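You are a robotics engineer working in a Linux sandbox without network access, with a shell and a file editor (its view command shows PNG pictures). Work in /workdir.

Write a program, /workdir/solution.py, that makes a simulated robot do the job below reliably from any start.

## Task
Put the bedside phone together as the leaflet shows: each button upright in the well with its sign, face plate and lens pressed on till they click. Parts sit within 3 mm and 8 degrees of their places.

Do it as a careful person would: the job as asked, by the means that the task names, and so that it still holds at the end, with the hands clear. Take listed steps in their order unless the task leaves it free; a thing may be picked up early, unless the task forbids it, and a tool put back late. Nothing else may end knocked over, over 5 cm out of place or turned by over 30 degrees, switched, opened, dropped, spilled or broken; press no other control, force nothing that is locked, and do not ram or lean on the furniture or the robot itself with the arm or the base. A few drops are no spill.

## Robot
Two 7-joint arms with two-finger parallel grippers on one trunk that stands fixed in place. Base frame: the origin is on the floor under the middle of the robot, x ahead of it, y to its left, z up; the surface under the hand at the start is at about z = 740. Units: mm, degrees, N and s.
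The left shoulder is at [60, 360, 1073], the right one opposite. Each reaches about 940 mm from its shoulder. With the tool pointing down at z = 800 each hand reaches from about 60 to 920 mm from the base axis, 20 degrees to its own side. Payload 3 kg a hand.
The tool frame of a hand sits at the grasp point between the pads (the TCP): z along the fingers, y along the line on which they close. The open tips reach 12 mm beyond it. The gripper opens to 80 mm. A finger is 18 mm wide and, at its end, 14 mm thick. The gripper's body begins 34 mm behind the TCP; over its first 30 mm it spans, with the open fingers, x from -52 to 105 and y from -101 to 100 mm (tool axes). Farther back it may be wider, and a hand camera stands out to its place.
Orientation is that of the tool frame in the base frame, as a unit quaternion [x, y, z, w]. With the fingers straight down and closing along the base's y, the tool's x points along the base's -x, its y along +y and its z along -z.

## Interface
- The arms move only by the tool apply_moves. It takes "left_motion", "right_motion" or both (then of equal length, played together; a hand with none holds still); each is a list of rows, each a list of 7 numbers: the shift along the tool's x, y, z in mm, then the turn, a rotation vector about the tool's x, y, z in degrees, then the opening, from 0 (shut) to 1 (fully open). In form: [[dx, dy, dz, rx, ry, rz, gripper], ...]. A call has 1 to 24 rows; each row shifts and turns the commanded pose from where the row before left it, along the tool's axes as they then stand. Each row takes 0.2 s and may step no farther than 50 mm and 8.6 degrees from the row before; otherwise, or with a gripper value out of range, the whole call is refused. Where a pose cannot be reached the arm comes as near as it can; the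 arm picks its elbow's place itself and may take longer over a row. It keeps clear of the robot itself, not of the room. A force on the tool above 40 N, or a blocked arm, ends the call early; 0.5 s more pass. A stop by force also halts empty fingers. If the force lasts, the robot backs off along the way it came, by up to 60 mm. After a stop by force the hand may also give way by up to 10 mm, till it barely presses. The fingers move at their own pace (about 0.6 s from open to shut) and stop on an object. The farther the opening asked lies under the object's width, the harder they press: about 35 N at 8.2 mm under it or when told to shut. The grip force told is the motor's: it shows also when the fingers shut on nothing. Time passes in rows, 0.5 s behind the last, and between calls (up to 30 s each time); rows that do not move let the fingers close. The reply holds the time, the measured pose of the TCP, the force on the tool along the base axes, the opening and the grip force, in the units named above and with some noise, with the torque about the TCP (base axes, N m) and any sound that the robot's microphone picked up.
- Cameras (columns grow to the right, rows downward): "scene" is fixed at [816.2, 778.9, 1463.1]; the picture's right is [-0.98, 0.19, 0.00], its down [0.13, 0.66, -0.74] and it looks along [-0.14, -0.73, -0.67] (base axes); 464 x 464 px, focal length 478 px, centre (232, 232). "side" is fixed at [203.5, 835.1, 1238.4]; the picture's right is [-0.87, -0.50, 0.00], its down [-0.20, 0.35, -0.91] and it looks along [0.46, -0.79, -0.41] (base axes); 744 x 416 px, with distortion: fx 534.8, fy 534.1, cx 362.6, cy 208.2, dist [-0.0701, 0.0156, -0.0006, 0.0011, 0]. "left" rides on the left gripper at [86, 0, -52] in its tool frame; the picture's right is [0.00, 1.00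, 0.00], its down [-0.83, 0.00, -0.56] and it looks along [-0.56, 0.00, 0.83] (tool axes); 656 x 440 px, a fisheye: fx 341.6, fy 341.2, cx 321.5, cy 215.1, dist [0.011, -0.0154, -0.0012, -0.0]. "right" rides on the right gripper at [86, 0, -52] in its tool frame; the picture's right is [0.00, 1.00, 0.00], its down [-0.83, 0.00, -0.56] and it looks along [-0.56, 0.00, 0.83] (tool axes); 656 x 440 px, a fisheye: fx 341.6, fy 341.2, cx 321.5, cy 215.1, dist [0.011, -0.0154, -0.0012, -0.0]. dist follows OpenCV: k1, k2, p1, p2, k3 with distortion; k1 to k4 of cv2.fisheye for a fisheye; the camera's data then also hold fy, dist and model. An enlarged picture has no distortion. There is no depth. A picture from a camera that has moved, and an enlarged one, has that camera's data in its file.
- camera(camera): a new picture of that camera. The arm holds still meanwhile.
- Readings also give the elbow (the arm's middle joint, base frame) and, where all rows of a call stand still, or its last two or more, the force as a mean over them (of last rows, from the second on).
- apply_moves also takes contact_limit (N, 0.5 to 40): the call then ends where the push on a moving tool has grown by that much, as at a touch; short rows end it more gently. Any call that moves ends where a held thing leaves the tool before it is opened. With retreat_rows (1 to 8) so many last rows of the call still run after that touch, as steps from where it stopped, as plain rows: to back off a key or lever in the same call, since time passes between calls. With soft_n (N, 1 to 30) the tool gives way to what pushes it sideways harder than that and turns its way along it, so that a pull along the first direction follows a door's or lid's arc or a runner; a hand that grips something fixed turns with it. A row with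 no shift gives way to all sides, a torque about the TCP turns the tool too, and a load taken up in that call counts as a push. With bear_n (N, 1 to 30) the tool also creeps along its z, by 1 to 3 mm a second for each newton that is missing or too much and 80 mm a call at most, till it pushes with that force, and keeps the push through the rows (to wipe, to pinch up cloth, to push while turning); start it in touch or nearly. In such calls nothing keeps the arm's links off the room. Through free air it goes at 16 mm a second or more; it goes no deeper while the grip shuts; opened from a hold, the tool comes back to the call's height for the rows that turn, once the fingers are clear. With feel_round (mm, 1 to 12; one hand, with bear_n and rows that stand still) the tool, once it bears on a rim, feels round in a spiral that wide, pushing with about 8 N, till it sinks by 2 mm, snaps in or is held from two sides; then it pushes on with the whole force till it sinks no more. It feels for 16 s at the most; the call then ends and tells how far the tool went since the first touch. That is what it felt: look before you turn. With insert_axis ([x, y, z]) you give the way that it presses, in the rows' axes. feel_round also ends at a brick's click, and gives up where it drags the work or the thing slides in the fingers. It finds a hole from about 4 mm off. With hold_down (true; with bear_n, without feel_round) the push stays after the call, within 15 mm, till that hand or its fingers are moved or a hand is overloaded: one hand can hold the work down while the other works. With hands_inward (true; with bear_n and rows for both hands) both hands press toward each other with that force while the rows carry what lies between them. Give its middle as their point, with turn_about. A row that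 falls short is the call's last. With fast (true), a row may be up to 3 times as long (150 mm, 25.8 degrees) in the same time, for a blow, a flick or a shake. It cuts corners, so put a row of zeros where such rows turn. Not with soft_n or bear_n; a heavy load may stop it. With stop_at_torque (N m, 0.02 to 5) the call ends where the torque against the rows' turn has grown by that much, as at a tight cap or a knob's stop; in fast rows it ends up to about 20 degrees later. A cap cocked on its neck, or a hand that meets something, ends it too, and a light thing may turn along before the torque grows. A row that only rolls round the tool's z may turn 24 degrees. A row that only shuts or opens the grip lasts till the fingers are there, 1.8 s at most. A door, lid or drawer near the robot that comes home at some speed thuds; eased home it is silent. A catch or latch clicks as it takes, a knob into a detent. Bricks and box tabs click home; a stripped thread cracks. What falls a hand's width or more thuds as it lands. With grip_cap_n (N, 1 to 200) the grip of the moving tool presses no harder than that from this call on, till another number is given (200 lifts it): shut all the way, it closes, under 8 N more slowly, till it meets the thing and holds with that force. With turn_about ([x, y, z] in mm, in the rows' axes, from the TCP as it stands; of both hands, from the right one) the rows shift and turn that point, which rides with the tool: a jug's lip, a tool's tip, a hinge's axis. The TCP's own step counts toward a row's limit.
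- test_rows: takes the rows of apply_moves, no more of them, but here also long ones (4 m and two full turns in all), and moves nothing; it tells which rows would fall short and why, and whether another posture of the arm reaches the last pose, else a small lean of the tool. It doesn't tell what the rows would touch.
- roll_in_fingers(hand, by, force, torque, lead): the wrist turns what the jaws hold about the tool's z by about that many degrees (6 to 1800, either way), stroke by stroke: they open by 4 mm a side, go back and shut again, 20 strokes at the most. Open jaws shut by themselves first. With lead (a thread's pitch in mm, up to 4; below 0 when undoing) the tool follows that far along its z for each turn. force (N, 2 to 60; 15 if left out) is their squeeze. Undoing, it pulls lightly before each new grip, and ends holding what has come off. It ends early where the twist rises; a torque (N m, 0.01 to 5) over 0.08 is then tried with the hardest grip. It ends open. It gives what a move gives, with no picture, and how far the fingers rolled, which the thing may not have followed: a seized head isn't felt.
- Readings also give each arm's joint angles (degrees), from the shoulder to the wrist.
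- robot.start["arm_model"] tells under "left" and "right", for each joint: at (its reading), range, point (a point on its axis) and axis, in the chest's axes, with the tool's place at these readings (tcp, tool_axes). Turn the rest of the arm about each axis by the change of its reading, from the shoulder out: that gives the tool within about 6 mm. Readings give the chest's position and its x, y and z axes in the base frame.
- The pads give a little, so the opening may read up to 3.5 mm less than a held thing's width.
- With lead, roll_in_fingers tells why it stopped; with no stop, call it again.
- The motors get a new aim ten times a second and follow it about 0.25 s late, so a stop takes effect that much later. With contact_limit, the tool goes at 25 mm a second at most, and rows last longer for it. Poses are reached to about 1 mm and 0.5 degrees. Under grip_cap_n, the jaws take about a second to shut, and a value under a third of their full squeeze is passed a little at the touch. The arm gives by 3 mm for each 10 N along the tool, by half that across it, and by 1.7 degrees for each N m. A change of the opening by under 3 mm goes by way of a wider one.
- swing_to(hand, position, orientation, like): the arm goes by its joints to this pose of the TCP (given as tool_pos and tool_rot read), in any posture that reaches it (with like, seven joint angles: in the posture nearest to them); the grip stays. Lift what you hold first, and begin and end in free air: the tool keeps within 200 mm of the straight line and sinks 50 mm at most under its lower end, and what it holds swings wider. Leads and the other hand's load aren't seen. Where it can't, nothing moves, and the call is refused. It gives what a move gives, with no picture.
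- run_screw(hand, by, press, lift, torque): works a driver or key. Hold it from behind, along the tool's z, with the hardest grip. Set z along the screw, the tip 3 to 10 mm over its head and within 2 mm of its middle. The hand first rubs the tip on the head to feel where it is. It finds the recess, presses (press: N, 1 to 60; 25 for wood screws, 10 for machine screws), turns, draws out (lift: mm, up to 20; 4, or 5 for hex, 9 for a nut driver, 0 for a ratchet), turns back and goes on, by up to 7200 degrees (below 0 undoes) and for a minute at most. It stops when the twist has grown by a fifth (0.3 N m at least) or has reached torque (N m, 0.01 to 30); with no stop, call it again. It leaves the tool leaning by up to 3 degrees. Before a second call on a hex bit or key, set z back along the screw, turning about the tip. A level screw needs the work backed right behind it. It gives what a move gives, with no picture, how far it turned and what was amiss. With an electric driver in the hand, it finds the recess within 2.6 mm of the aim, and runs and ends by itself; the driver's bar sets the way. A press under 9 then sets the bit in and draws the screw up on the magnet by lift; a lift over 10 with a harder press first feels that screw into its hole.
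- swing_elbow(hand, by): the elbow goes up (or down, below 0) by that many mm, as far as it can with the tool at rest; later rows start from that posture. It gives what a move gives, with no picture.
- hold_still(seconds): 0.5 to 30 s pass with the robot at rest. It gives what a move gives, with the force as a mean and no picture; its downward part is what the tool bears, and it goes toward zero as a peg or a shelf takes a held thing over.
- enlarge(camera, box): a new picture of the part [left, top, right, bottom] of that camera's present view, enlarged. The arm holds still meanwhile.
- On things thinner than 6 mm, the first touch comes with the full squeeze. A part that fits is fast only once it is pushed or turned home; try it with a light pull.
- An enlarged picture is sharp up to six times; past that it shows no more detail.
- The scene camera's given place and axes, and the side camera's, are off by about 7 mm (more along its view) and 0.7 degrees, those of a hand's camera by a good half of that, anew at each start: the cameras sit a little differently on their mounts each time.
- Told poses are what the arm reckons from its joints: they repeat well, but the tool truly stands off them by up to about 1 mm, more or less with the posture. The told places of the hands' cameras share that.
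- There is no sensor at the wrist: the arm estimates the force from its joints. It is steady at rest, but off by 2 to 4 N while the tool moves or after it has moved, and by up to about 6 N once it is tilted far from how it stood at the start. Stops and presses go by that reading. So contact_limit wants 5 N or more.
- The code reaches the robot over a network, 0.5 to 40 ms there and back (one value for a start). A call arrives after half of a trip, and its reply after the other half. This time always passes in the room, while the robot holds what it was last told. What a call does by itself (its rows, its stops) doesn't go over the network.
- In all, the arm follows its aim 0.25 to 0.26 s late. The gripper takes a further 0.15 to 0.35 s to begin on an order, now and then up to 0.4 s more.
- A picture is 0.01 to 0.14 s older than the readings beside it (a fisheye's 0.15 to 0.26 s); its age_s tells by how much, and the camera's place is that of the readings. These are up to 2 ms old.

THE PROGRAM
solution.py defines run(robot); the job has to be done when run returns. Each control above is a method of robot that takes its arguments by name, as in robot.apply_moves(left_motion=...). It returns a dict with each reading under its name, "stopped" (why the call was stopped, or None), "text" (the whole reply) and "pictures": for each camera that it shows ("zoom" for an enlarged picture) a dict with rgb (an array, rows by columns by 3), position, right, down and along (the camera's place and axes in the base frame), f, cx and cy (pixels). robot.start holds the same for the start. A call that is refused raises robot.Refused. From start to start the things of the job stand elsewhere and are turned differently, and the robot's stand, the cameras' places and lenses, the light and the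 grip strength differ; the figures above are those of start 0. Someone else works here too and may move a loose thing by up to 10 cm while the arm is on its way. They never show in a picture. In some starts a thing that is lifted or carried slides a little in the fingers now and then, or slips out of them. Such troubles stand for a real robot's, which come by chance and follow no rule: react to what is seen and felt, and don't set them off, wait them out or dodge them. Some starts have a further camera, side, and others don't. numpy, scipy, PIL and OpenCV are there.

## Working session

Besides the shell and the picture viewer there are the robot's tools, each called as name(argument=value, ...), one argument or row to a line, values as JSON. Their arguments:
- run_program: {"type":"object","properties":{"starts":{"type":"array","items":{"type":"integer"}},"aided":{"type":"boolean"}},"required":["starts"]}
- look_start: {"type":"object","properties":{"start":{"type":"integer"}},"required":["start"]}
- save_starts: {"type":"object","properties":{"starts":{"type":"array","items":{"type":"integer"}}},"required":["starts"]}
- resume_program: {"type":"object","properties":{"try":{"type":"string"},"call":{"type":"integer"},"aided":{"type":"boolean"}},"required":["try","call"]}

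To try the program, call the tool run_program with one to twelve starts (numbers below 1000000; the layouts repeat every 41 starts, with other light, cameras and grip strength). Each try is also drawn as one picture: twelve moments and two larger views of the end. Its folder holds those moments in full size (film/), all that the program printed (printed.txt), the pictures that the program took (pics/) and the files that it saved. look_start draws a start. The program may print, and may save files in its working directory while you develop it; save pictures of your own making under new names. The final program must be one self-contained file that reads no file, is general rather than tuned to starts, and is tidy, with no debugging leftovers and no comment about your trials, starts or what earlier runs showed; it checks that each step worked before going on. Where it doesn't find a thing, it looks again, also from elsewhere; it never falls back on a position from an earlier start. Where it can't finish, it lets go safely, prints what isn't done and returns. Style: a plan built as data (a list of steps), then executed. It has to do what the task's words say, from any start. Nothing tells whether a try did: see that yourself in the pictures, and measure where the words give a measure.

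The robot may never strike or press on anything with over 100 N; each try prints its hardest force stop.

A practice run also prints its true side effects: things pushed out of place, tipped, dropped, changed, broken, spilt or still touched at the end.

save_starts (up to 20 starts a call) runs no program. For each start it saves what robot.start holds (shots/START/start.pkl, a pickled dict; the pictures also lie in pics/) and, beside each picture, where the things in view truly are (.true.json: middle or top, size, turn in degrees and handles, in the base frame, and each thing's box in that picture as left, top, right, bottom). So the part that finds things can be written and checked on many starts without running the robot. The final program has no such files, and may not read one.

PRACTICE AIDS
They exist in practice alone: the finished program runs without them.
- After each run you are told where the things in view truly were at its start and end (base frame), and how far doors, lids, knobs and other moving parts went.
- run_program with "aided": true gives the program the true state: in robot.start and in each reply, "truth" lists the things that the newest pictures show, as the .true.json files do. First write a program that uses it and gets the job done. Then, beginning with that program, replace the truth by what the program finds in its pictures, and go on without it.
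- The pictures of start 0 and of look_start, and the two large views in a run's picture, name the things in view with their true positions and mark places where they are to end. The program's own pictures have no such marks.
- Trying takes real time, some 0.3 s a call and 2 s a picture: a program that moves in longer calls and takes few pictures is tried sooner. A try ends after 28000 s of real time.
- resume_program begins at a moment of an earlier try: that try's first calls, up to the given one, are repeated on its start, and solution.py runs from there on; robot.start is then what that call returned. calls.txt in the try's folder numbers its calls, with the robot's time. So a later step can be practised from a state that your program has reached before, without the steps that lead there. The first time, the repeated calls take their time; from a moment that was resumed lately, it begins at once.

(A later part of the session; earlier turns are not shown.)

```bash
cd /workdir && cat src/50_bench.py
```

```text
# ---------------------------------------------------------------- the bench
# A place is a part's pose in the frame of the phone's base. Each arm keeps its own pose of the base,
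# as its camera sees it. An angle of view is a distance, a slant from upright and a yaw.

TABLE_GUESS = 740.0
TILES = ((-130, 0), (-130, 320), (90, 320), (-130, -320), (90, -320))
ANGLES = ((420, 10, 0), (380, 28, -35), (400, 20, 50))
SIDES = ((28, -35), (25, 40), (25, -110), (5, 0))
BOUNCES = ((0, 0, 0), (-30, 160, 0), (-60, -160, 0))
CALIBRATION_ANGLES = ((300, 20, 0), (260, 25, -100), (260, 0, -175), (210, 45, -20))
IN_SEAT = (1, 1, 1, 1, 1, 2)
JITTER = grid(4.5, 4.5, 1.5).reshape(-1, 3)


def is_seat(place):
    return place[2, 3] > 15 and lean(place) < 0.01


class Bench:
    """What is known of the table and the things on it, and the ways to move over it and look at it."""

    def __init__(self, robot):
        self.arms = [Arm(robot, name) for name in ("left", "right")]
        self.parts = kit()
        self.base = self.leaflet = None
        self.maps = []
        self.sides = list(SIDES)
        self.unnamed = []
        self.strangers = np.empty((0, 3))

    @property
    def phone(self):
        return assembly(*(part for part in self.parts.values() if part.seated))

    def stands(self, pose):
        """Whether a pose is upright on the table."""
        return lean(pose) < 5 and abs(pose[2, 3] - self.base[2, 3]) < 5

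    def loose(self, but=None):
        """(shape, pose) of all parts that are known to lie about."""
        return self.unnamed + [(part.shape, part.pose) for part in self.parts.values()
                               if part is not but and part.pose is not None and not part.seated]

    def bodies(self, base, but=None):
        """(shape, pose) of the base, then of all parts whose places are known."""
        seated = [part for part in self.parts.values() if part.seated and part is not but]
        return [(BASE, base)] + [(part.shape, base @ frame(part.seat)) for part in seated] + self.loose(but)

    def screens(self, arm, but=None):
        """What may hide edges from an arm's camera."""
        return [arm.screen] + [(shape, pose, -0.3 if shape is BASE else 1) for shape, pose in self.bodies(arm.base, but)]

    def clearance(self, shape, pose, base, but=None):
        """About how far a shape stays from the table and from all that stands on it."""
        points = carry(pose, shape.points)
        gaps = [points[:, 2].min() - base[2, 3], EASEL.distance(self.leaflet, points).min()]
        for other, place in self.bodies(base, but):
            if shape.distance(pose, carry(place, other.middle)) < norm(other.size) / 2 + 10:
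                gaps += [other.distance(place, points).min(), shape.distance(pose, carry(place, other.corners)).min()]
        return min(gaps)

    def cramped(self, hand):
        """Whether a hand would be too near the stand of either arm, or reach beyond the leaflet's back."""
        points = carry(hand, HAND_BODY.points)
        offsets = np.vstack([points - arm.shoulder for arm in self.arms])
        near = (norm(offsets[:, :2], axis=1) < 90) & (np.abs(offsets[:, 2] + 100) < 200)
        return near.any() or points[:, 0].max() > self.leaflet[0, 3] + EASEL.size[0]

    def on_table(self, points):
        return np.any([chart.marks(chart.table, points) for chart in self.maps], axis=0).all()

    # ---- moving

    def park(self, arm):
        if not arm.parked:
            self.travel(arm, frame((630, arm.side * 540, 1045)), alone=False)
            arm.parked = True

    def travel(self, arm, goal, load=None, alone=True, first=True):
        """Takes a hand up, over all things and round the leaflet to a goal. load: the points of what it holds."""
        if alone:
            self.park(self.arms[arm is self.arms[0]])
        arm.parked = False
        points = HAND_POINTS if load is None else np.vstack([HAND_POINTS, load])
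        table = TABLE_GUESS if self.base is None else self.base[2, 3]
        floor = table + (75 if load is None else 54 + np.ptp(load) / 12)
        ends = [shifted(pose, z=max(0, floor - carry(pose, points)[:, 2].min())) for pose in (arm.aim, goal)]
        stops = ends
        for limit in (60, 0, -60, -120) if self.base is not None else ():
            path = [pose for a, b in zip(stops, stops[1:]) for pose in arm.way(a, b, 30)]
            gaps = [EASEL.distance(self.leaflet, carry(pose, points)).min() for pose in ends + path]
            if min(gaps) >= min(15, gaps[0] - 2, gaps[1] - 2):
                break
            stops = [ends[0], *(shifted(end, x=min(0, self.base[0, 3] + limit - end[0, 3])) for end in ends), ends[1]]
        pace = 44 if load is None else 25
        trouble = arm.move((stops[0], pace / 2), *((stop, pace) for stop in stops[1:]), (goal, pace / 2))
        if first and load is None and not trouble and (arm.twisted or arm.misses(goal)):
            arm.reset()
            self.travel(arm, goal, alone=alone, first=False)
        if load is None or not trouble:
            arm.check_arrival(goal)
        if trouble:
            raise Setback(trouble)

    def look_from(self, arms, target, distance, slant, yaw):
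        """Takes the camera that is best placed to look at a target. Returns its arm."""
        for arm in sorted(arms, key=lambda arm: norm(target - arm.shoulder) + 150 * arm.parked):
            pose = arm.viewpoint(target, distance, slant, yaw * arm.side)
            if pose is None or self.cramped(pose):
                continue
            if BACKDROP.distance(self.leaflet, carry(pose, HAND_POINTS)).min() > 15:
                arm.grip = FULL_OPENING
                self.travel(arm, pose)
                return arm
        return None

    # ---- getting to know the base and the cameras

    def find_base(self):
        for arm, place, pitch in ((self.arms[0], (520, 80, 1110), 5), (self.arms[1], (500, -80, 1150), 0),
                                  (self.arms[0], (420, 200, 1200), 5)):
            self.travel(arm, frame(place, 0, pitch))
            for rough in spot_base(arm.picture(), TABLE_GUESS):
                base, share = find_base(arm.close_up(carry(rough, ring(280, 280, 0, DECK))), rough, 35)
                if share > 0.55:
                    self.base = frame(base[:3, 3], heading(base))
                    self.leaflet = self.base @ frame((BASE.size[0] / 2, 0, 0))
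                    return
        raise Setback("the base wasn't found")

    def calibrate(self, name):
        """Finds how a hand's camera is mounted, from the base seen from several sides and from the hand's own pads."""
        arm, = (arm for arm in self.arms if arm.name == name)
        sightings, base = [], self.base
        for angle in CALIBRATION_ANGLES:
            if self.look_from([arm], carry(base, (0, 0, DECK)), *angle):
                view = arm.close_up(carry(base, ring(240, 240, 0, DECK)))
                seen, share = find_base(view, base, 12 if sightings else 25)
                if share > 0.5:
                    arm.mount, base = calibrate(sightings := sightings + [(view, seen)])
                    sightings = [(view, fit(view, BASE, base, LOOSE, 1.5).pose) for view, _ in sightings]
        if len(sightings) < 2:
            raise Setback(f"the {name} camera doesn't see the base")
        self.travel(arm, base @ frame((-130, 0, 150)))
        view = arm.close_up(carry(arm.pose, 1.15 * PADS.corners))
        shifts = itertools.product((-2, 0, 2), (-2, 0, 2), range(-8, 9, 2))
        pads, share = best(fit(view, PADS, shifted(arm.pose, *shift), (5, 5, 5, 1, 0, 1), 3.0) for shift in shifts)
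        arm.mount, arm.base = calibrate(sightings, [(view, PADS, pads, arm.pose)] if share > 0.3 else [])
        LOG("cal", len(sightings), share, arm.base[:3, 3])
        self.base = arm.base

    def find_leaflet(self):
        """Finds the leaflet behind the base. Till then the hands keep off all that lies behind the base."""
        for angle in ((470, 30, 0), (450, 20, -25), (430, 40, 20)):
            if arm := self.look_from(self.arms, carry(self.base, (150, 0, 20)), *angle):
                rough = arm.base @ frame((150, 0, 0))
                view = arm.close_up(carry(rough, ring(200, 680, 0, 40, 30)))
                found = best(search(view, LEAFLET, [rough @ frame(yaw=yaw) for yaw in range(-10, 11)], 140, 3,
                                    screens=[(BASE, arm.base, 1), (fingers(80), arm.pose, 5)]))
                LOG("leaflet", found.share, step_of(inv(arm.base) @ found.pose)[[0, 1, 5]])
                if found.share > 0.5:
                    self.leaflet = found.pose
                    return

    def follow_base(self, arm, seen, place=np.eye(4)):
        """Takes over where an arm sees the base round a place, if that has moved."""
        before, now = arm.base @ place, seen @ place
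        shift = frame((*now[:2, 3], 0), heading(now)) @ inv(frame((*before[:2, 3], 0), heading(before)))
        if norm((now - before)[:2, 3]) > 1.7 or abs(heading(shift)) > 1:
            LOG("follow", step_of(inv(arm.base) @ shift @ arm.base)[[0, 1, 5]])
            for holder in (self, *self.arms):
                holder.base = shift @ holder.base

    def check_base(self):
        """Looks whether the base has moved, and follows it."""
        for angle in (CALIBRATION_ANGLES[0], *ANGLES[1:]):
            if arm := self.look_from(self.arms, carry(self.base, (0, 0, DECK)), *angle):
                view = arm.close_up(carry(arm.base, ring(340, 340, 0, DECK)))
                for radius, pitch, turns in ((16, 2, range(-4, 5)), (120, 4, range(-30, 31, 2))):
                    poses = [arm.base @ frame(yaw=turn) for turn in turns]
                    found = best(search(view, self.phone, poses, radius, pitch, 2, [arm.screen], (50, 50, 2, 0, 0, 9)))
                    LOG("rebase", found.share)
                    if found.share > 0.45:
                        self.follow_base(arm, found.pose)
                        return

    # ---- finding the parts

    def missing(self):
        return [part for part in self.parts.values() if part.pose is None]

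    def forget_unnamed(self, points):
        self.unnamed = [(shape, pose) for shape, pose in self.unnamed if shape.distance(pose, points).min() > 5]

    def note_small(self, arm, point, screens):
        """Looks closely at a point on the table and enters the part that stands there. Returns whether one does."""
        view = arm.close_up(around(point, 40))
        kind, (pose, share) = small_part_at(view, point, arm.base[2, 3], screens)
        if share < 0.5:
            return False
        name, pose = name_of(view, kind, pose)
        LOG("note", name, share)
        self.forget_unnamed(carry(pose, kind.shape.middle))
        if name is None or self.parts[name].seated or share < 0.6:
            self.unnamed.append((kind.shape, pose))
            return False
        self.parts[name].pose = pose
        return True

    def note_large(self, arm, view, part, rough, screens):
        """Enters a large part if it lies on the table near a rough pose and it is clear which way round."""
        middle = view.slide(rough[:3, 3], arm.base[2, 3] + part.shape.middle[2])
        ends = large_part_at(view, part.shape, frame((*middle[:2], arm.base[2, 3]), heading(rough)), screens)
        if best(ends).share > 0.3:
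            close = arm.close_up(span_of(part.shape, best(ends).pose, 25))
            found, reverse = large_part_at(close, part.shape, best(ends).pose, screens)
            lead = found.share - reverse.share
            LOG("large", ends[0].share, ends[1].share, found.share, reverse.share)
            clear = lead > max(0.01, 0.08 - abs(ends[0].share - ends[1].share) / 2)
            if found.share > 0.38 and clear and close.shows(carry(found.pose, part.shape.corners)).all():
                part.pose = found.pose
                self.forget_unnamed(carry(found.pose, part.shape.points))

    def scan(self, middle, angle, thorough):
        """Enters the parts that stand on the table round a point. Returns the spots that it couldn't tell."""
        arm = self.look_from(self.arms, middle, *angle)
        if arm is None:
            return []
        table = arm.base[2, 3]
        view = arm.close_up(middle + ring(380, 400, 60, 0) * angle[0] / 420)
        screens = [(BASE, arm.base, 3), (fingers(80), arm.pose, 3), (EASEL, self.leaflet, 0)]
        chart = TableMap(view, np.r_[middle[:2], table], 250, screens)
        self.maps = self.maps[:2 * len(TILES)] + [chart]
        for part in self.missing():
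            for rough in chart.slabs(part.shape, part.kind is RECEIVER) if part.kind.large else ():
                if part.pose is None:
                    self.note_large(arm, view, part, rough, screens)
        untold = []
        for point, radius, length in sorted(chart.spots(), key=lambda spot: spot[2]):
            known = any(part.shape.distance(part.pose, view.slide(point, carry(part.pose, part.shape.middle)[2])) < 8
                        for part in self.parts.values() if part.pose is not None)
            likely = radius > 4 and length < 48
            wanted = any(not part.kind.large for part in self.missing())
            if wanted and not known and (likely or thorough) and view.shows(around(point, 15)).all():
                if not self.note_small(arm, point, screens) and likely:
                    untold.append(point)
        return untold

    def survey(self):
        """Looks over the whole table, from other sides too while parts are missing."""
        for turn, angle in enumerate(ANGLES):
            for _, pose in list(self.unnamed):
                if self.missing():
                    self.scan(pose[:3, 3], (260, *angle[1:]), False)
            for tile in TILES:
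                if self.missing() or len(self.maps) < len(TILES):
                    self.scan(carry(self.base, (*tile, 0)), angle, turn == 2)

    def note_strangers(self):
        """Enters what else stands on the table, as tall as it may be, so that the hands keep off it."""
        points = np.vstack([self.strangers] + [chart.strangers(self.bodies(self.base)) for chart in self.maps])
        points = points[~np.any([chart.marks(chart.bare, points) for chart in self.maps], axis=0)]
        self.strangers = np.vstack([points + rise * UP for rise in (3, 23, 43)])

    def enter(self, arm, part, pose):
        """Enters where an arm sees a part, and whether that is in its seat."""
        misses = [step_of(inv(arm.base @ seat) @ pose) for seat in part.seats]
        part.pose, part.seated = pose, any(norm(miss[:3]) < 3.5 and norm(miss[3:]) < 5 for miss in misses)

    def check_place(self, arm, part, place):
        """Looks whether a part rests at a place, and enters it there or as lost."""
        expected, screens = arm.base @ place, self.screens(arm, part)
        view, freedom = arm.close_up(span_of(part.shape, expected, 25)), IN_SEAT if is_seat(place) else FLAT
        pose, share = best(fit(view, part.shape, shifted(expected, *shift), freedom, 2.0, screens) for shift in JITTER)
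        LOG("seat", part, arm, view, (pose, share), expected)
        part.lose(expected)
        if share > (0.42 if part.kind.large else 0.6):
            self.enter(arm, part, pose)

    def two_views(self, region, distance):
        """An arm and its enlarged views of a region from two sides, if it gets there."""
        arms, views = self.arms, []
        for angle in self.sides:
            if len(views) < 2 and (arm := self.look_from(arms, region.mean(0), distance, *angle)):
                arms, views = [arm], views + [arm.close_up(region)]
        return arms[0], views if len(views) == 2 else None

    def look_round(self, part, poses):
        """Looks closely for a fallen part near some poses, and enters it if it is there."""
        region = np.vstack([span_of(part.shape, pose, 22) for pose in poses[::1 + len(poses) // 40]])
        arm, views = self.two_views(region, 340 if part.kind.large else 260)
        if not views:
            return
        screens = self.screens(arm)[1:]
        found = likely = locate(*views, part.shape, poses, 12, arm.base, screens)
        if not part.kind.large and BASE.distance(arm.base, region.mean(0) - 10 * UP) > 5:
            likely = lying_at(*views, part.kind, region.mean(0), arm.base[2, 3], screens)
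        elif part.kind is KEY:
            likely = tipped_at(*views, region.mean(0), arm.base, screens)
        found = likely if likely.share > found.share - 0.1 else found
        LOG("fallen", part, views, arm, *found, poses)
        if found.share > (0.4 if part.kind is RECEIVER else 0.49):
            name, pose = name_of(views[0], part.kind, found.pose)
            if name in (part.name, None):
                self.enter(arm, part, pose)

    def find_landed(self, part, point):
        """Looks for a large part that may lie anyhow, widely round a point."""
        middle = np.r_[point[:2], self.base[2, 3] + 40]
        arm, views = self.two_views(middle + ring(400, 400, 120, 0), 400)
        if not views:
            return
        bodies = [(self.phone, arm.base), *self.loose()]
        known = np.vstack([carry(pose, shape.outline(pose, views[0])[0]) for shape, pose in bodies])
        guesses = strips(views[0], middle, part.shape.size, known, self.leaflet)[:3]
        guesses.append(frame((*part.trail[-1][:2, 3], middle[2] + 10), heading(part.trail[-1])))
        rough = best(locate(*views, part.shape, landings(views[0], part.kind, guess, arm.base[2, 3]), 30, arm.base,
                            self.screens(arm)[1:]) for guess in guesses)
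        LOG("fallen", part, views, arm, *rough, [frame(middle)])
        if rough.share > 0.3:
            turns = itertools.product((-3, 0, 3, 177, 180, 183), (-3, 0, 3), (-10, 0, 10))
            self.look_round(part, [rough.pose @ frame(part.shape.middle, *turn) @ frame(-part.shape.middle)
                                   for turn in turns])

    def find_fallen(self, part, angle, spots):
        """Looks for a small part that may lie anyhow, on the base or at some spots on the table."""
        if BASE.distance(self.base, part.lost_at) < 150 and (
                arm := self.look_from(self.arms, carry(self.base, (0, 0, DECK)), 300, angle[1] - 8, angle[2])):
            view = arm.close_up(carry(arm.base, ring(240, 240, 0, DECK)))
            lamp = LENS, arm.base @ frame(self.parts["lens"].seat)
            spots = spots + spots_on_base(view, arm.base, part.paint, [lamp, *self.bodies(arm.base)[1:]])
        for point in sorted(spots, key=lambda spot: norm(spot - part.lost_at))[:4]:
            if part.pose is None:
                self.forget_unnamed(point)
                self.look_round(part, tumbles(part.kind, point))

    def find(self, part):
        """Looks for a part in its seat, then round where it was lost, then everywhere."""
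        seat = carry(self.base, part.seat)
        for angle, bounce in zip(ANGLES, BOUNCES) if part.trail else ():
            if part.pose is None and norm(part.trail[-1][:2, 3] - seat[:2]) < 30:
                if arm := self.look_from(self.arms, seat, 260, *angle[1:]):
                    self.check_place(arm, part, frame(part.seat))
            if part.pose is None and part.kind.large:
                self.find_landed(part, part.lost_at + bounce)
            if part.pose is None:
                spots = self.scan(np.r_[part.lost_at[:2], self.base[2, 3]], angle, angle is not ANGLES[0])
                if part.pose is None and not part.kind.large:
                    self.find_fallen(part, angle, spots)
            if part.pose is None:
                self.sides.append(self.sides.pop(0))
        self.sides = list(SIDES)
        if part.pose is None:
            self.survey()
        if part.pose is None:
            raise Setback("it wasn't found")
```

```bash
cd /workdir && cat src/55_planning.py
```

```text
# ---------------------------------------------------------------- choosing grips

PITCHES = (0, -10, 10, -20, 20, -25, -29, 30, -32, 38, 46, 54)
TILTS = range(-32, 33, 8)
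PINCH_DEPTHS = (13, 10.5, 8, 6.5, 5, 4, 3.2, 2.5)
PAD_MIDDLE = np.array([0, 0, -3.0])
HOVER = 55.0
REGRIP_COST = 1.0
# The handset stays on its side only with its back against a wall of the base.
PROPS = [frame(yaw=yaw) @ frame((-wall - HANDSET.size[2] - 4, along, 0))
         for yaw, wall in zip((0, 90, -90), BASE.size[[0, 1, 1]] / 2) for along in (0, -40, 40)]


@dataclass(eq=False)
class Grip:
    """A way for one arm to hold a part."""

    arm: Arm
    hand: np.ndarray     # the hand's pose in the part's frame
    gape: float          # the opening with which the fingers come
    width: float = None  # the opening at which they hold; None for a rough grip
    risk: float = 0.0

    @property
    def cost(self):
        return 0.5 * (min(lean(self.hand), 60) / 45) ** 2 + 0.1 * self.arm.parked + self.risk

    @property
    def slack(self):
        """The opening with which the fingers leave."""
        return self.width + 8 if self.width else self.gape


def hand_at(point, lowest, yaw, pitch, roll=0):
    """A hand with its pads on the upright through a point and its shut fingertips at a height."""
    hand = frame(point, yaw) @ frame(roll=roll) @ frame(pitch=pitch) @ frame(-PAD_MIDDLE)
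    return shifted(hand, z=lowest - bottom(fingers(0), hand))


def grips_on(kind, arms):
    """All ways to hold an upright part squarely from above."""
    depths = {kind.depth, kind.nip or kind.depth}
    grips = []
    for (yaw, width), flip, pitch, depth in itertools.product(kind.widths.items(), (0, 180), PITCHES, depths):
        hand = hand_at(kind.handle, kind.handle[2] - depth, yaw + flip, pitch)
        risk = 0 if depth == kind.depth else 0.3 if pitch >= -20 else 1.6
        grips += [Grip(arm, hand, width + 12, width, risk) for arm in arms]
    return grips


def scoops_on(kind, arms):
    """Rough grips on an upright part, from any side and with the hand leaning sideways too."""
    for yaw, pitch, roll in itertools.product(range(0, 360, 15), PITCHES, (0, -11, 11, -22, 22)):
        gape = round(np.ptp(carry(frame(yaw=-yaw), kind.shape.corners)[:, 1])) + 10
        hand = hand_at(kind.handle, kind.handle[2] - max(kind.depth, 11.5), yaw, pitch, roll)
        hand = shifted(hand, z=max(-abs(roll) / 4, 3 - bottom(fingers(gape), hand)))
        askew = abs(wrap(yaw, min(kind.period, 90)))
        if gape < FULL_OPENING and carry(hand, ring(18, 0.1, 0, -TIP))[:, 2].min() < kind.handle[2] - 6:
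            yield from (Grip(arm, hand, gape, risk=(askew / 30) ** 2 + (roll / 30) ** 2) for arm in arms)


def grips_across(kind, pose, arms):
    """Rough grips on a part that lies anyhow, closing about along one of its own axes."""
    middle = carry(pose, (*kind.handle[:2], kind.shape.middle[2]))
    points = carry(pose, kind.shape.points)
    top = carry(pose, kind.handle)[2] if kind.large else points[:, 2].max()
    lines = [(pose @ frame(yaw=yaw + 90), width) for yaw, width in kind.widths.items()]
    depths = np.multiply(PINCH_DEPTHS, max(1, kind.depth / PINCH_DEPTHS[0]))
    if not kind.large:
        lines += [(pose, kind.shape.size[0]), (pose @ frame(pitch=90), kind.shape.size[2] + 3)]
    for (line, width), sense, depth in itertools.product(lines, (1, -1), depths):
        slope = sense * np.degrees(np.arcsin(np.clip(line[2, 0], -1, 1)))
        point = middle if kind.large else box_of(points[points[:, 2] > top - depth])[0][:3, 3]
        risk = (0.46 * depths[0] / depth) ** 2 + abs(slope) / 15
        for pitch, roll in itertools.product(PITCHES, {0, 6 * round(np.clip(slope / 6, -2, 2))}) if abs(slope) < 40 else ():
            hand = inv(pose) @ hand_at(point, top - depth, heading(line) - 90 * sense, pitch, roll)
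            yield from (Grip(arm, hand, round(width + 12), risk=risk + abs(slope - roll) / 30) for arm in arms)


def rakes_on(kind, arms, way):
    """Open fingers set down behind a bar, so as to draw it one way along the part's x."""
    point = np.subtract(kind.handle, (way * (kind.widths[90] / 2 + 13), 0, 0))
    return [Grip(arm, hand_at(point, kind.handle[2] - kind.depth, yaw, pitch), 44)
            for arm, yaw, pitch in itertools.product(arms, (0, 180), PITCHES)]


def hover_over(hand):
    return hand @ frame((0, 0, HOVER))


def effort(bench, part, grip, place):
    """How awkward a grip on a part is at a place; infinite where it can't be done."""
    arm = grip.arm
    hand = shifted(arm.base @ place @ grip.hand, z=part.kind.drop * is_seat(place))
    cost = max(arm.strain(hand), arm.strain(hover_over(hand)))
    if np.isinf(cost) or arm.side * hand[1, 3] < -220:
        return np.inf
    tips = fingers(round(grip.slack if is_seat(place) else grip.gape))
    if bench.clearance(tips, hand, arm.base, part) < 0.3:
        return np.inf
    room = min(bench.clearance(HAND_BODY, pose, arm.base, part) for pose in (hand, hover_over(hand)))
    if room < 4 or bench.cramped(hand) or bench.cramped(hover_over(hand)):
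        return np.inf
    if part.kind.large and part.shape.distance(inv(grip.hand), np.vstack([HAND_BODY.points, tips.points])).min() < 1.5:
        return np.inf
    near = bench.strangers[norm(bench.strangers - hand[:3, 3], axis=1) < 180]
    apart = min(shape.distance(hand, near).min(initial=6) for shape in (tips, HAND_BODY))
    return cost + 0.5 * max(0, 1 - room / 12) + (6 - apart) / 4


def feasible(bench, part, grips, places):
    """(cost, grip, place) for each grip that can be used at one of the places."""
    costs = ((grip.cost + effort(bench, part, grip, place), grip, place) for grip in grips for place in places)
    return [item for item in costs if item[0] < np.inf]


def cheapest(options):
    return min(options, key=lambda option: option[0], default=(np.inf, None, None))


def free_places(bench, part, avoid=()):
    """A few places on the table, near the base, where a part can be set down and taken again."""
    def room(points):
        gaps = [shape.distance(pose, points) for shape, pose in (*bench.bodies(bench.base, part), *avoid)]
        return np.min([*gaps, KDTree(bench.strangers).query(points)[0]], axis=0)

    radius = part.shape.size[:2].min() / 2
    points = carry(bench.base, grid(315, 705, 15).reshape(-1, 3) - (90, 0, 0))
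    spare = room(points + 2 * UP) - radius
    merit = spare.clip(None, 65) - 0.1 * np.abs(points[:, 1]) - 0.05 * np.abs(points[:, 0] - bench.base[0, 3] + 170)
    chosen = []
    for point in points[[index for index in np.argsort(-merit) if spare[index] > 20]]:
        if len(chosen) < 4 and all(norm(point - other) > 70 for other in chosen):
            chosen += [point] * int(bench.on_table(around(point, max(radius, 30) + 25)))
    poses = [frame(point, yaw) for point in chosen for yaw in range(0, 360, 45)]
    return [inv(bench.base) @ pose for pose in poses
            if room(carry(pose, part.shape.points)).min() > 12 and bench.on_table(span_of(part.shape, pose, 15))]


def choose_move(bench, part, avoid=()):
    """The grip for a part and where to take it: its seat, or a place on the table to take it anew.

    With bodies to avoid it goes to a place on the table that is clear of them.
    """
    here = inv(bench.base) @ part.pose
    grips = grips_on(part.kind, bench.arms)
    picks, puts = feasible(bench, part, grips, [here]), feasible(bench, part, grips, part.seats)
    if avoid and not puts:
        puts = [(grip.cost, grip, None) for grip in grips]
    if not picks:
        picks = sorted(feasible(bench, part, scoops_on(part.kind, bench.arms), [here]), key=lambda pick: pick[0])[:12]
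    moves = [(first + second - grip.cost, grip, seat)
             for first, grip, _ in picks for second, same, seat in puts if same is grip and not avoid]
    if cheapest(moves)[0] > cheapest(picks)[0] + cheapest(puts)[0] + REGRIP_COST:
        for place in free_places(bench, part, avoid):
            stay = functools.cache(functools.partial(effort, bench, part, place=place))
            first, grip, _ = cheapest((cost + stay(grip), grip, place) for cost, grip, _ in picks)
            moves.append((first + min(cost + stay(other) for cost, other, _ in puts) + REGRIP_COST, grip, place))
    cost, grip, place = cheapest(moves)
    if np.isinf(cost):
        raise Setback("no hand can take it there")
    return grip, place


def settings(kind, grip, spots, tilts):
    """(cost, place) of each way to set a gripped part down on a spot at one of some tilts."""
    for tilt, spin in itertools.product(tilts, range(0, 360, min(kind.period, 90))):
        turned = frame(pitch=tilt) @ frame(yaw=spin)
        across, along, up = (turned @ grip.hand)[2, :3]
        square = not tilt % 180 or abs(tilt) > 45 or abs((turned @ grip.hand)[1, 1]) > 0.9
        if square and abs(along) < 0.5 and min(PITCHES) - 3 < -np.degrees(np.arctan2(across, up)) < max(PITCHES) + 3:
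            turned = resting(kind.shape, turned, 1.5 if tilt else 0.3)
            yield from ((abs(wrap(tilt, 90)) / 12, spot @ turned) for spot in spots)


def rightings(bench, part, here, spots, tilts):
    """(cost, grip, place) of ways to take a fallen part and set it down at one of some tilts, the likeliest first."""
    pieces = CUPS if part.kind is RECEIVER and lean(here) > 60 else [part.kind]
    grips = {grip: list(settings(part.kind, grip, spots, tilts))
             for piece in pieces for grip in grips_across(piece, here, bench.arms)}
    picks = feasible(bench, part, filter(grips.get, grips), [here])
    moves = [(first + second, grip, place) for first, grip, _ in picks for second, place in grips[grip]]
    for cost, grip, place in sorted(moves, key=lambda move: move[0]):
        if (cost := cost + effort(bench, part, grip, place)) < np.inf:
            yield cost, grip, place


def choose_righting(bench, part):
    """The grip for a fallen part and where to set it down: upright if that can be, else so that it can be next."""
    def sequel(place):
        onward = rightings(bench, part, shifted(place, z=-1.5), *(on_side if lean(place) > 150 else upright))
        return next(onward, [50])[0]

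    here, free = inv(bench.base) @ part.pose, free_places(bench, part)
    upright = free, [tilt for tilt in TILTS if abs(tilt) < np.degrees(np.arctan2(*part.shape.size[::2])) - 9]
    on_side = (PROPS, (95, 105)) if part.kind is RECEIVER else (free, (-part.kind.side, part.kind.side))
    for goal in [upright] if part.kind is SHEET else [upright, on_side, (free, (180,))]:
        moves = list(itertools.islice(rightings(bench, part, here, *goal), 24))
        if goal is not upright:
            sequels = {key: sequel(place) for key, place in {move[2].tobytes(): move[2] for move in moves}.items()}
            moves = [(cost + sequels[place.tobytes()], grip, place) for cost, grip, place in moves]
        if moves:
            return cheapest(moves)[1:]
    part.lose(part.pose)
    raise Setback("no hand can pick it up")
```

```bash
cd /workdir && cat src/60_hands.py src/90_plan.py dev/w_log.py dev/t1.py
```

```text
# ---------------------------------------------------------------- handling parts

# How a part may sit in the fingers (as gripped, sunk or swung): its freedom, the doubt in that, and slides to try.
HOLDS = [((1.5, 1, 1.5, 1, 2, 1), 0.0, [(0, y, z, 0, 0, 0) for y in (-1.5, 0, 1.5) for z in (-1.5, 0, 1.5)]),
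         ((1.5, 1, 4, 1, 2, 1), 0.06, [(0, y, z, 0, 0, 0) for y in (-1.5, 0, 1.5) for z in (-3, -4.5, -6, -7.5)]),
         ((3, 1, 4, 4, 10, 1), 0.1, [(0, 0, z, roll, pitch, 0) for z in (1, -2, -5)
                                     for roll, pitch in ((0, -8), (0, 8), (0, -16), (0, 16), (-5, 0), (5, 0))])]
NEARLY_STILL = (3, 3, 0.7, 0.2, 0.2, 0.7)
STILL = (0.4, 0.4, 0.3, 0.1, 0.1, 0.15)


def holding(arm):
    return arm.grip == 0 and arm.opening > 6


def let_go(arm, opening):
    arm.set_grip(opening)
    arm.move((shifted(arm.aim, z=10), 4), (hover_over(shifted(arm.aim, z=10)), 15))


def approach(bench, part, grip):
    """Takes the open fingers over a part and has a last look at it. Returns the pose for the hand."""
    arm, pose = grip.arm, part.pose
    if bench.stands(pose):
        pose = frame((*pose[:2, 3], arm.base[2, 3]), heading(pose))
    arm.grip = grip.gape
    bench.travel(arm, hover_over(pose @ grip.hand))
    view, screens = arm.close_up(span_of(part.shape, pose, 22)), bench.screens(arm, part)
    found = best(search(view, part.shape, [swivelled(pose, turn) for turn in (-3, -1.5, 0, 1.5, 3)], 8, 1, 2, screens))
    share = found.share and fit(view, part.shape, found.pose, LOOSE, 1.5, screens).share
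    LOG("pick", part, arm, view, (found.pose, share) if share else None, part.pose)
    least = (0.36 if norm((found.pose - pose)[:2, 3]) < 4 else 0.55) - 0.06 * part.kind.large
    if share < least or name_of(view, part.kind, found.pose)[0] not in (part.name, None):
        raise Setback("it isn't where it was")
    part.pose = found.pose
    return part.pose @ grip.hand


def descend(arm, hand):
    """Lowers the open fingers from over a pose."""
    if arm.move((hand @ frame((0, 0, 28)), 12), rest=1) or arm.move((hand, 4.5), contact_limit=10):
        raise Setback("the fingers met something on their way down")


def grasp(grip, hand):
    """Shuts the fingers on a thing. Returns its pose in the hand."""
    arm = grip.arm
    descend(arm, hand)
    arm.set_grip(0)
    LOG("grip", arm.opening)
    if not holding(arm) or grip.width and abs(arm.opening - grip.width) > 4:
        raise Setback("the fingers didn't get it")
    return nudge(step_of(inv(arm.pose) @ hand) * (1, 0, 1, 0, 1, 0)) @ inv(grip.hand)


def pose_in_hand(view, part, grip, held):
    """The pose of a held part: as it was gripped, unless the view shows that it has sunk or swung."""
    arm, expected = grip.arm, grip.arm.pose @ held
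    pivot = frame(part.kind.handle - UP * part.kind.depth / 2, heading(grip.hand))
    fits = [(fit(view, part.shape, expected @ pivot @ nudge(slide) @ inv(pivot), freedom, 1.5 + 10 * doubt,
                 [arm.screen], expected, pivot), doubt) for freedom, doubt, slides in HOLDS for slide in slides]
    (pose, share), _ = max(fits, key=lambda item: item[0].share - item[1])
    LOG("held", part, arm, view, (pose, share), expected)
    if share < 0.4 or not holding(arm):
        raise Setback("it has slipped in the fingers")
    return pose


def sight(bench, part, grip, held, place):
    """Looks at a held part over a place. Returns its pose in the hand and the pose of that place."""
    arm, base = grip.arm, grip.arm.base
    view = arm.close_up(np.vstack([span_of(part.shape, arm.pose @ held, 8),
                                   carry(base @ place, ring(*part.shape.size[:2] + 80, 30, 10))]))
    pose = pose_in_hand(view, part, grip, held)
    if is_seat(place):
        screens = [arm.screen] + [(*body, 1.5) for body in [(part.shape, pose), *bench.loose(part)]]
        starts = search(view, bench.phone, [base @ frame(yaw=turn) for turn in (-1, 0, 1)], 5, 0.7, 2, screens)
        base, share = best(fit(view, bench.phone, start, NEARLY_STILL, 1.5, screens) for start, _ in [(base, 0), *starts])
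        base = fit(view, BASE, base, STILL, 1.0, [(part.shape, pose, 1.5), *bench.screens(arm, part)], pivot=place).pose
        LOG("base", part, arm, view, (base, share), arm.base, place)
        if share < (0.28 if norm((base @ place - arm.base @ place)[:2, 3]) < 2 else 0.36):
            raise Setback("the base isn't where it was")
        bench.follow_base(arm, base, place)
    return inv(arm.pose) @ pose, base @ place


def lower(arm, hand, entry, short):
    """Lowers a hand to a height over a pose, circling a little where the part catches. Returns whether it went in."""
    if arm.move((shifted(hand, z=entry + 8), 5), (shifted(hand, z=entry + 2.5), 5.5), contact_limit=12):
        LOG("early", (arm.pose - hand)[:3, 3])
        return not entry and (arm.pose - hand)[2, 3] < 8
    arm.move((shifted(hand, z=entry + 1.5), 1.5), (shifted(hand, z=short), 1.2), contact_limit=12)
    LOG("down", short, (arm.pose - hand)[:3, 3])
    for radius in (1.0, 2.0) if entry else ():
        height = (arm.pose - hand)[2, 3]
        if height > max(short + 0.8, entry - 2.5) and holding(arm) and not arm.clicked:
            z = max(short, height - 2)
            circle = [shifted(hand, *radius * unit(point)[:2], z) for point in ring(2, 2, 1, 0)]
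            arm.move(*((pose, 3) for pose in circle), (shifted(hand, z=z), 3), rest=1)
            arm.move((shifted(hand, z=short), 1.2), contact_limit=12)
            LOG("wiggle", (arm.pose - hand)[:3, 3])
    return arm.clicked or (arm.pose - hand)[2, 3] < max(entry - 1.5, short + 0.8, 3)


def put(bench, part, grip, held, place):
    """Takes a held part to a place and lowers it as far as the fingers have room."""
    arm, entry = grip.arm, part.kind.entry * is_seat(place)
    rise = max(entry + 10, DECK + 17 - place[2, 3]) if entry else 25
    for _ in range(2):
        bench.travel(arm, shifted(arm.base @ place, z=rise) @ inv(held), carry(held, part.shape.corners))
        held, goal = sight(bench, part, grip, held, place) if grip.width else (held, arm.base @ place)
        tips, hand, base = fingers(round(grip.slack)), goal @ inv(held), goal @ inv(place)
        least = part.kind.drop if entry and part.kind is SHEET else 0
        short = next(z for z in itertools.count(least, 0.25) if bench.clearance(tips, shifted(hand, z=z), base, part) > 0.6)
        arrived = lower(arm, hand, entry, short)
        if not holding(arm):
            raise Setback("it slipped out of the fingers")
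        if arrived:
            return
        if not entry:
            bench.unnamed.append((part.shape, goal))
            break
    raise Setback("something is in its way")


def give_back(bench, part, grip):
    """Frees a hand after a setback: what it still holds goes back where it was taken."""
    arm, hand = grip.arm, part.pose @ grip.hand
    if holding(arm) and norm((arm.pose - hand)[:3, 3]) > 10:
        with contextlib.suppress(Setback):
            bench.travel(arm, shifted(hand, z=20), carry(inv(grip.hand), part.shape.corners))
            arm.move((hand, 2), contact_limit=6)
    part.lose(*(pose @ inv(grip.hand) for pose in (arm.trail[-8:] if arm.grip == 0 else [hand])))
    let_go(arm, max(arm.opening + 4 * holding(arm), grip.slack))


def transfer(bench, part, grip, place):
    """Moves a part from where it lies to a place."""
    LOG("move", part.name, grip, place)
    for arm in bench.arms:
        arm.clicked = False
    try:
        put(bench, part, grip, grasp(grip, approach(bench, part, grip)), place)
    except Setback:
        give_back(bench, part, grip)
        raise
    let_go(grip.arm, grip.slack)
    part.lose(bench.base @ place)
    if grip.width:
        bench.check_place(grip.arm, part, place)


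def make_room(bench, shape, start, goal):
    """Moves aside the loose parts that stand in the way of a thing that is to slide from a start to a goal."""
    for part in bench.parts.values():
        if part.pose is not None and not part.seated and part.shape is not shape:
            before, after = (shape.distance(pose, carry(part.pose, part.shape.points)).min() for pose in (start, goal))
            if after < min(15, before - 2):
                transfer(bench, part, *choose_move(bench, part, [(shape, goal)]))


def rake_in(bench, part):
    """Draws the face plate nearer, with open fingers behind its bar, till a hand can take it."""
    here, way = inv(bench.base) @ part.pose, -np.sign(part.pose[0, 0])
    grips = grips_on(part.kind, bench.arms)
    pull = next((pull for pull in range(30, 120, 10)
                 if feasible(bench, part, grips, [here @ frame((way * (pull - 25), 0, 0))])), 120)
    slide = way * pull * part.pose[:3, 0]
    make_room(bench, part.shape, part.pose, shifted(part.pose, *slide))
    _, grip, _ = cheapest(feasible(bench, part, rakes_on(part.kind, bench.arms, way), [here]))
    if grip is None:
        raise Setback("no hand gets at it")
    LOG("move", part.name, grip, here)
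    try:
        arm, hand = grip.arm, approach(bench, part, grip)
        descend(arm, hand)
        arm.move((shifted(hand, *slide), 4), contact_limit=15)
        LOG("pulled", (arm.pose - hand)[:3, 3])
        back = shifted(arm.aim, *-2 * unit(slide))
        arm.move((back, 2), (hover_over(back), 8))
    finally:
        part.lose(shifted(part.pose, *slide))


def seat_part(bench, name):
    """Brings a part into its seat, by way of places on the table where that is needed."""
    part = bench.parts[name]
    for _ in range(7):
        bench.find(part)
        if part.seated:
            return
        if not bench.stands(part.pose):
            transfer(bench, part, *choose_righting(bench, part))
        elif part.kind is SHEET and not feasible(bench, part, grips_on(SHEET, bench.arms), [inv(bench.base) @ part.pose]):
            rake_in(bench, part)
        else:
            transfer(bench, part, *choose_move(bench, part))
    raise Setback("no hand can take it to its place")


def confirm(bench, *names):
    """Looks whether parts still sit in their places, and seats again those that don't."""
    for name in names:
        part = bench.parts[name]
        if part.seated:
            part.lose(bench.base @ frame(part.seat))
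        seat_part(bench, name)


def press_home(bench, name):
    """Presses on a part with shut fingers till it clicks, unless it has clicked already."""
    if any(arm.clicked for arm in bench.arms):
        return
    part = bench.parts[name]
    _, grip, seat = cheapest(feasible(bench, part, grips_on(part.kind, bench.arms), part.seats))
    if grip is None:
        raise Setback("no hand reaches it")
    arm, tips = grip.arm, carry(grip.hand, fingers(0).corners)
    tip = tips[tips[:, 2] < tips[:, 2].min() + 0.5].mean(0)
    hand = arm.base @ seat @ shifted(grip.hand, *(part.kind.handle - tip))
    arm.grip = 0
    bench.travel(arm, shifted(hand, z=12))
    for force in (18, 30):
        if not arm.clicked:
            arm.move((shifted(hand, z=4), 2), rest=1)
            arm.move((shifted(hand, z=-12), 0.75), rest=1, contact_limit=force)
            LOG("press", (arm.pose - hand)[:3, 3])
            arm.move((shifted(hand, z=12), 4))
    arm.move((hover_over(hand), 15))
    if not arm.clicked:
        raise Setback("it didn't click")


FRONT_WALL = Kind(BASE, 360, (-93.25, -8, DECK), 6, {90: 19.5}, 0)
PULLS = (0, 25, 35, 45)


def draw_base_near(bench):
    """Where a seat is out of both arms' reach, draws the base nearer by its front wall."""
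    def reached(part, pull):
        seat = shifted(frame(part.seat), x=3 - pull)
        return any(effort(bench, part, grip, seat) < np.inf for grip in grips_on(part.kind, bench.arms))

    pull = next((pull for pull in PULLS if all(reached(part, pull) for part in bench.parts.values())), PULLS[-1])
    LOG("pull", pull)
    if not pull:
        return
    for part in bench.missing():
        bench.find(part)
    make_room(bench, BASE, bench.base, shifted(bench.base, x=-pull))
    grip = min((grip for grip in grips_on(FRONT_WALL, bench.arms) if lean(grip.hand) < 1),
               key=lambda grip: grip.arm.strain(bench.base @ grip.hand))
    arm, hand = grip.arm, grip.arm.base @ grip.hand
    arm.grip = grip.width + 5
    bench.travel(arm, hover_over(hand))
    try:
        grasp(grip, hand)
        arm.move((shifted(hand, x=-pull), 3), contact_limit=30)
        LOG("pulled", (arm.pose - hand)[:3, 3])
        bench.follow_base(arm, arm.pose @ inv(grip.hand))
    finally:
        let_go(arm, grip.width + 5)
    bench.check_base()


# ---------------------------------------------------------------- the plan

def clear_hands(bench):
    for arm in bench.arms:
        bench.park(arm)


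PLAN = [
    ("find the base", Bench.find_base),
    ("calibrate the left camera", Bench.calibrate, "left"),
    ("calibrate the right camera", Bench.calibrate, "right"),
    ("find the leaflet", Bench.find_leaflet),
    ("find the parts", Bench.survey),
    ("note what else is on the table", Bench.note_strangers),
    ("bring the base within reach", draw_base_near),
    *((f"put button {sign} in its well", seat_part, sign) for sign in WELLS),
    ("check the buttons", confirm, *WELLS),
    ("lay the face plate on", seat_part, "face plate"),
    ("press the face plate till it clicks", press_home, "face plate"),
    ("set the lens on", seat_part, "lens"),
    ("press the lens till it clicks", press_home, "lens"),
    ("put the sounder in", seat_part, "sounder"),
    ("put the plunger in", seat_part, "plunger"),
    ("check the sounder and the plunger", confirm, "sounder", "plunger"),
    ("lay the handset in its cradle", seat_part, "handset"),
    ("check the finished phone", confirm, "face plate", "lens", "handset"),
]
ATTEMPTS = 4


def attempt(bench, title, action, *arguments):
    """Does one step of the plan, again after a setback. Returns whether it worked."""
    for count in range(ATTEMPTS):
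        try:
            if count and all(arm.base is not None for arm in bench.arms):
                bench.check_base()
            action(bench, *arguments)
            return True
        except Setback as setback:
            LOG("!!", str(setback))
            print(f"{title}: {setback}")
            if "wasn't found" in str(setback): break
    return False


def run(robot):
    bench = Bench(robot)
    for title, *_ in itertools.dropwhile(lambda step: attempt(bench, *step), PLAN):
        print("not done:", title)
    with contextlib.suppress(Setback):
        clear_hands(bench)
import pickle,time,os
_P=[];_L=[None]
def _f(a,n=1): return '['+' '.join(f'{x:.{n}f}' for x in np.ravel(a))+']'
def _pic(v): return dict(rgb=v.rgb.astype(np.uint8),f=v.told_focal[0],fy=v.told_focal[1],cx=v.centre[0],cy=v.centre[1],position=v.told[:3,3],right=v.told[:3,0],down=v.told[:3,1],along=v.told[:3,2],dist=v.fisheye,model=None if v.fisheye is None else 'fisheye')
def _say(s):
    with open('log.txt','a') as f: f.write(s)
_N=[0]
def LOG(tag,*a):
    if tag in('pick','held','seat','base'):
        part,arm,view,found,exp=a[:5]
        if found is None: return _say(f' {tag}:none')
        T=a[5] if tag=='base' else np.eye(4)
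        _P.append((tag,part.name,_pic(view) if view is not _L[-1] else None,arm.mount,found[0],arm.pose,arm.opening,exp))
        _L[-1]=view
        _say(f' {tag}#{len(_P)-1} {found[1]:.2f}{_f(step_of(inv(exp@T)@found[0]@T))}')
    elif tag=='fallen':
        part,views,arm,pose,share,poses=a
        _P.append((tag,part.name,[_pic(v) for v in views],arm.mount,pose,poses[0],[n for n,p in _B[0].parts.items() if p.seated],arm.base))
        _say(f' fallen#{len(_P)-1} {share:.2f}'+(f'{_f(carry(inv(arm.base)@pose,part.shape.middle),0)} lean {lean(pose):.0f}' if share else ''))
    elif tag=='note': _say(f' n:{a[0]}{a[1]:.2f}'.replace('0.','.'))
    elif tag=='move':
        e=Rotation.from_matrix((a[2]@a[1].hand)[:3,:3]).as_euler('ZYX',degrees=True)
        _say(f'\n{a[0]} @{_N[0]} {a[1].arm.name[0]} {_f(e[:2],0)} w{a[1].width}'+('' if a[2][2,3]>5 else f' STAGE{_f(a[2][:2,3],0)}'))
    else: _say(f' {tag} '+' '.join(_f(x) if isinstance(x,np.ndarray) else f'{x:.2f}' if isinstance(x,float) else str(x) for x in a))
_J=[]
class _Spy:
    def __init__(s,r): s.r=r;s.start=r.start;s.Refused=r.Refused
    def __getattr__(s,k):
        def call(**kw):
            _N[0]+=1;out=getattr(s.r,k)(**kw)
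            _J.append((_N[0],k,{x:out[x] for x in out if x not in('pictures','text')}))
            extra={x:out[x] for x in out if x not in s.start and out[x] and not any(w in x for w in('mean','allow','stops so far','stopped in'))}
            if extra: _say(f' <<{_N[0]} {extra}>>')
            if out.get('stopped') and 'as much as was asked' not in out['stopped']: _say(f' <<{_N[0]} {out["stopped"][:130]}>>')
            return out
        return call
_run,_Bench0=run,Bench;_B=[]
class Bench(_Bench0):
    def __init__(s,r): _Bench0.__init__(s,r);_B.append(s)
def run(robot):
    try: _run(_Spy(robot))
    finally:
        b=_B[0];_say(f'\nend @{_N[0]}\n')
        pickle.dump((_P,{a.name:(a.mount,a.base) for a in b.arms},{n:(p.pose,p.seated) for n,p in b.parts.items()},b.leaflet),open("log.pkl","wb"));np.save("strangers.npy",b.strangers)
        pickle.dump(_J,open('calls.pkl','wb'))
```

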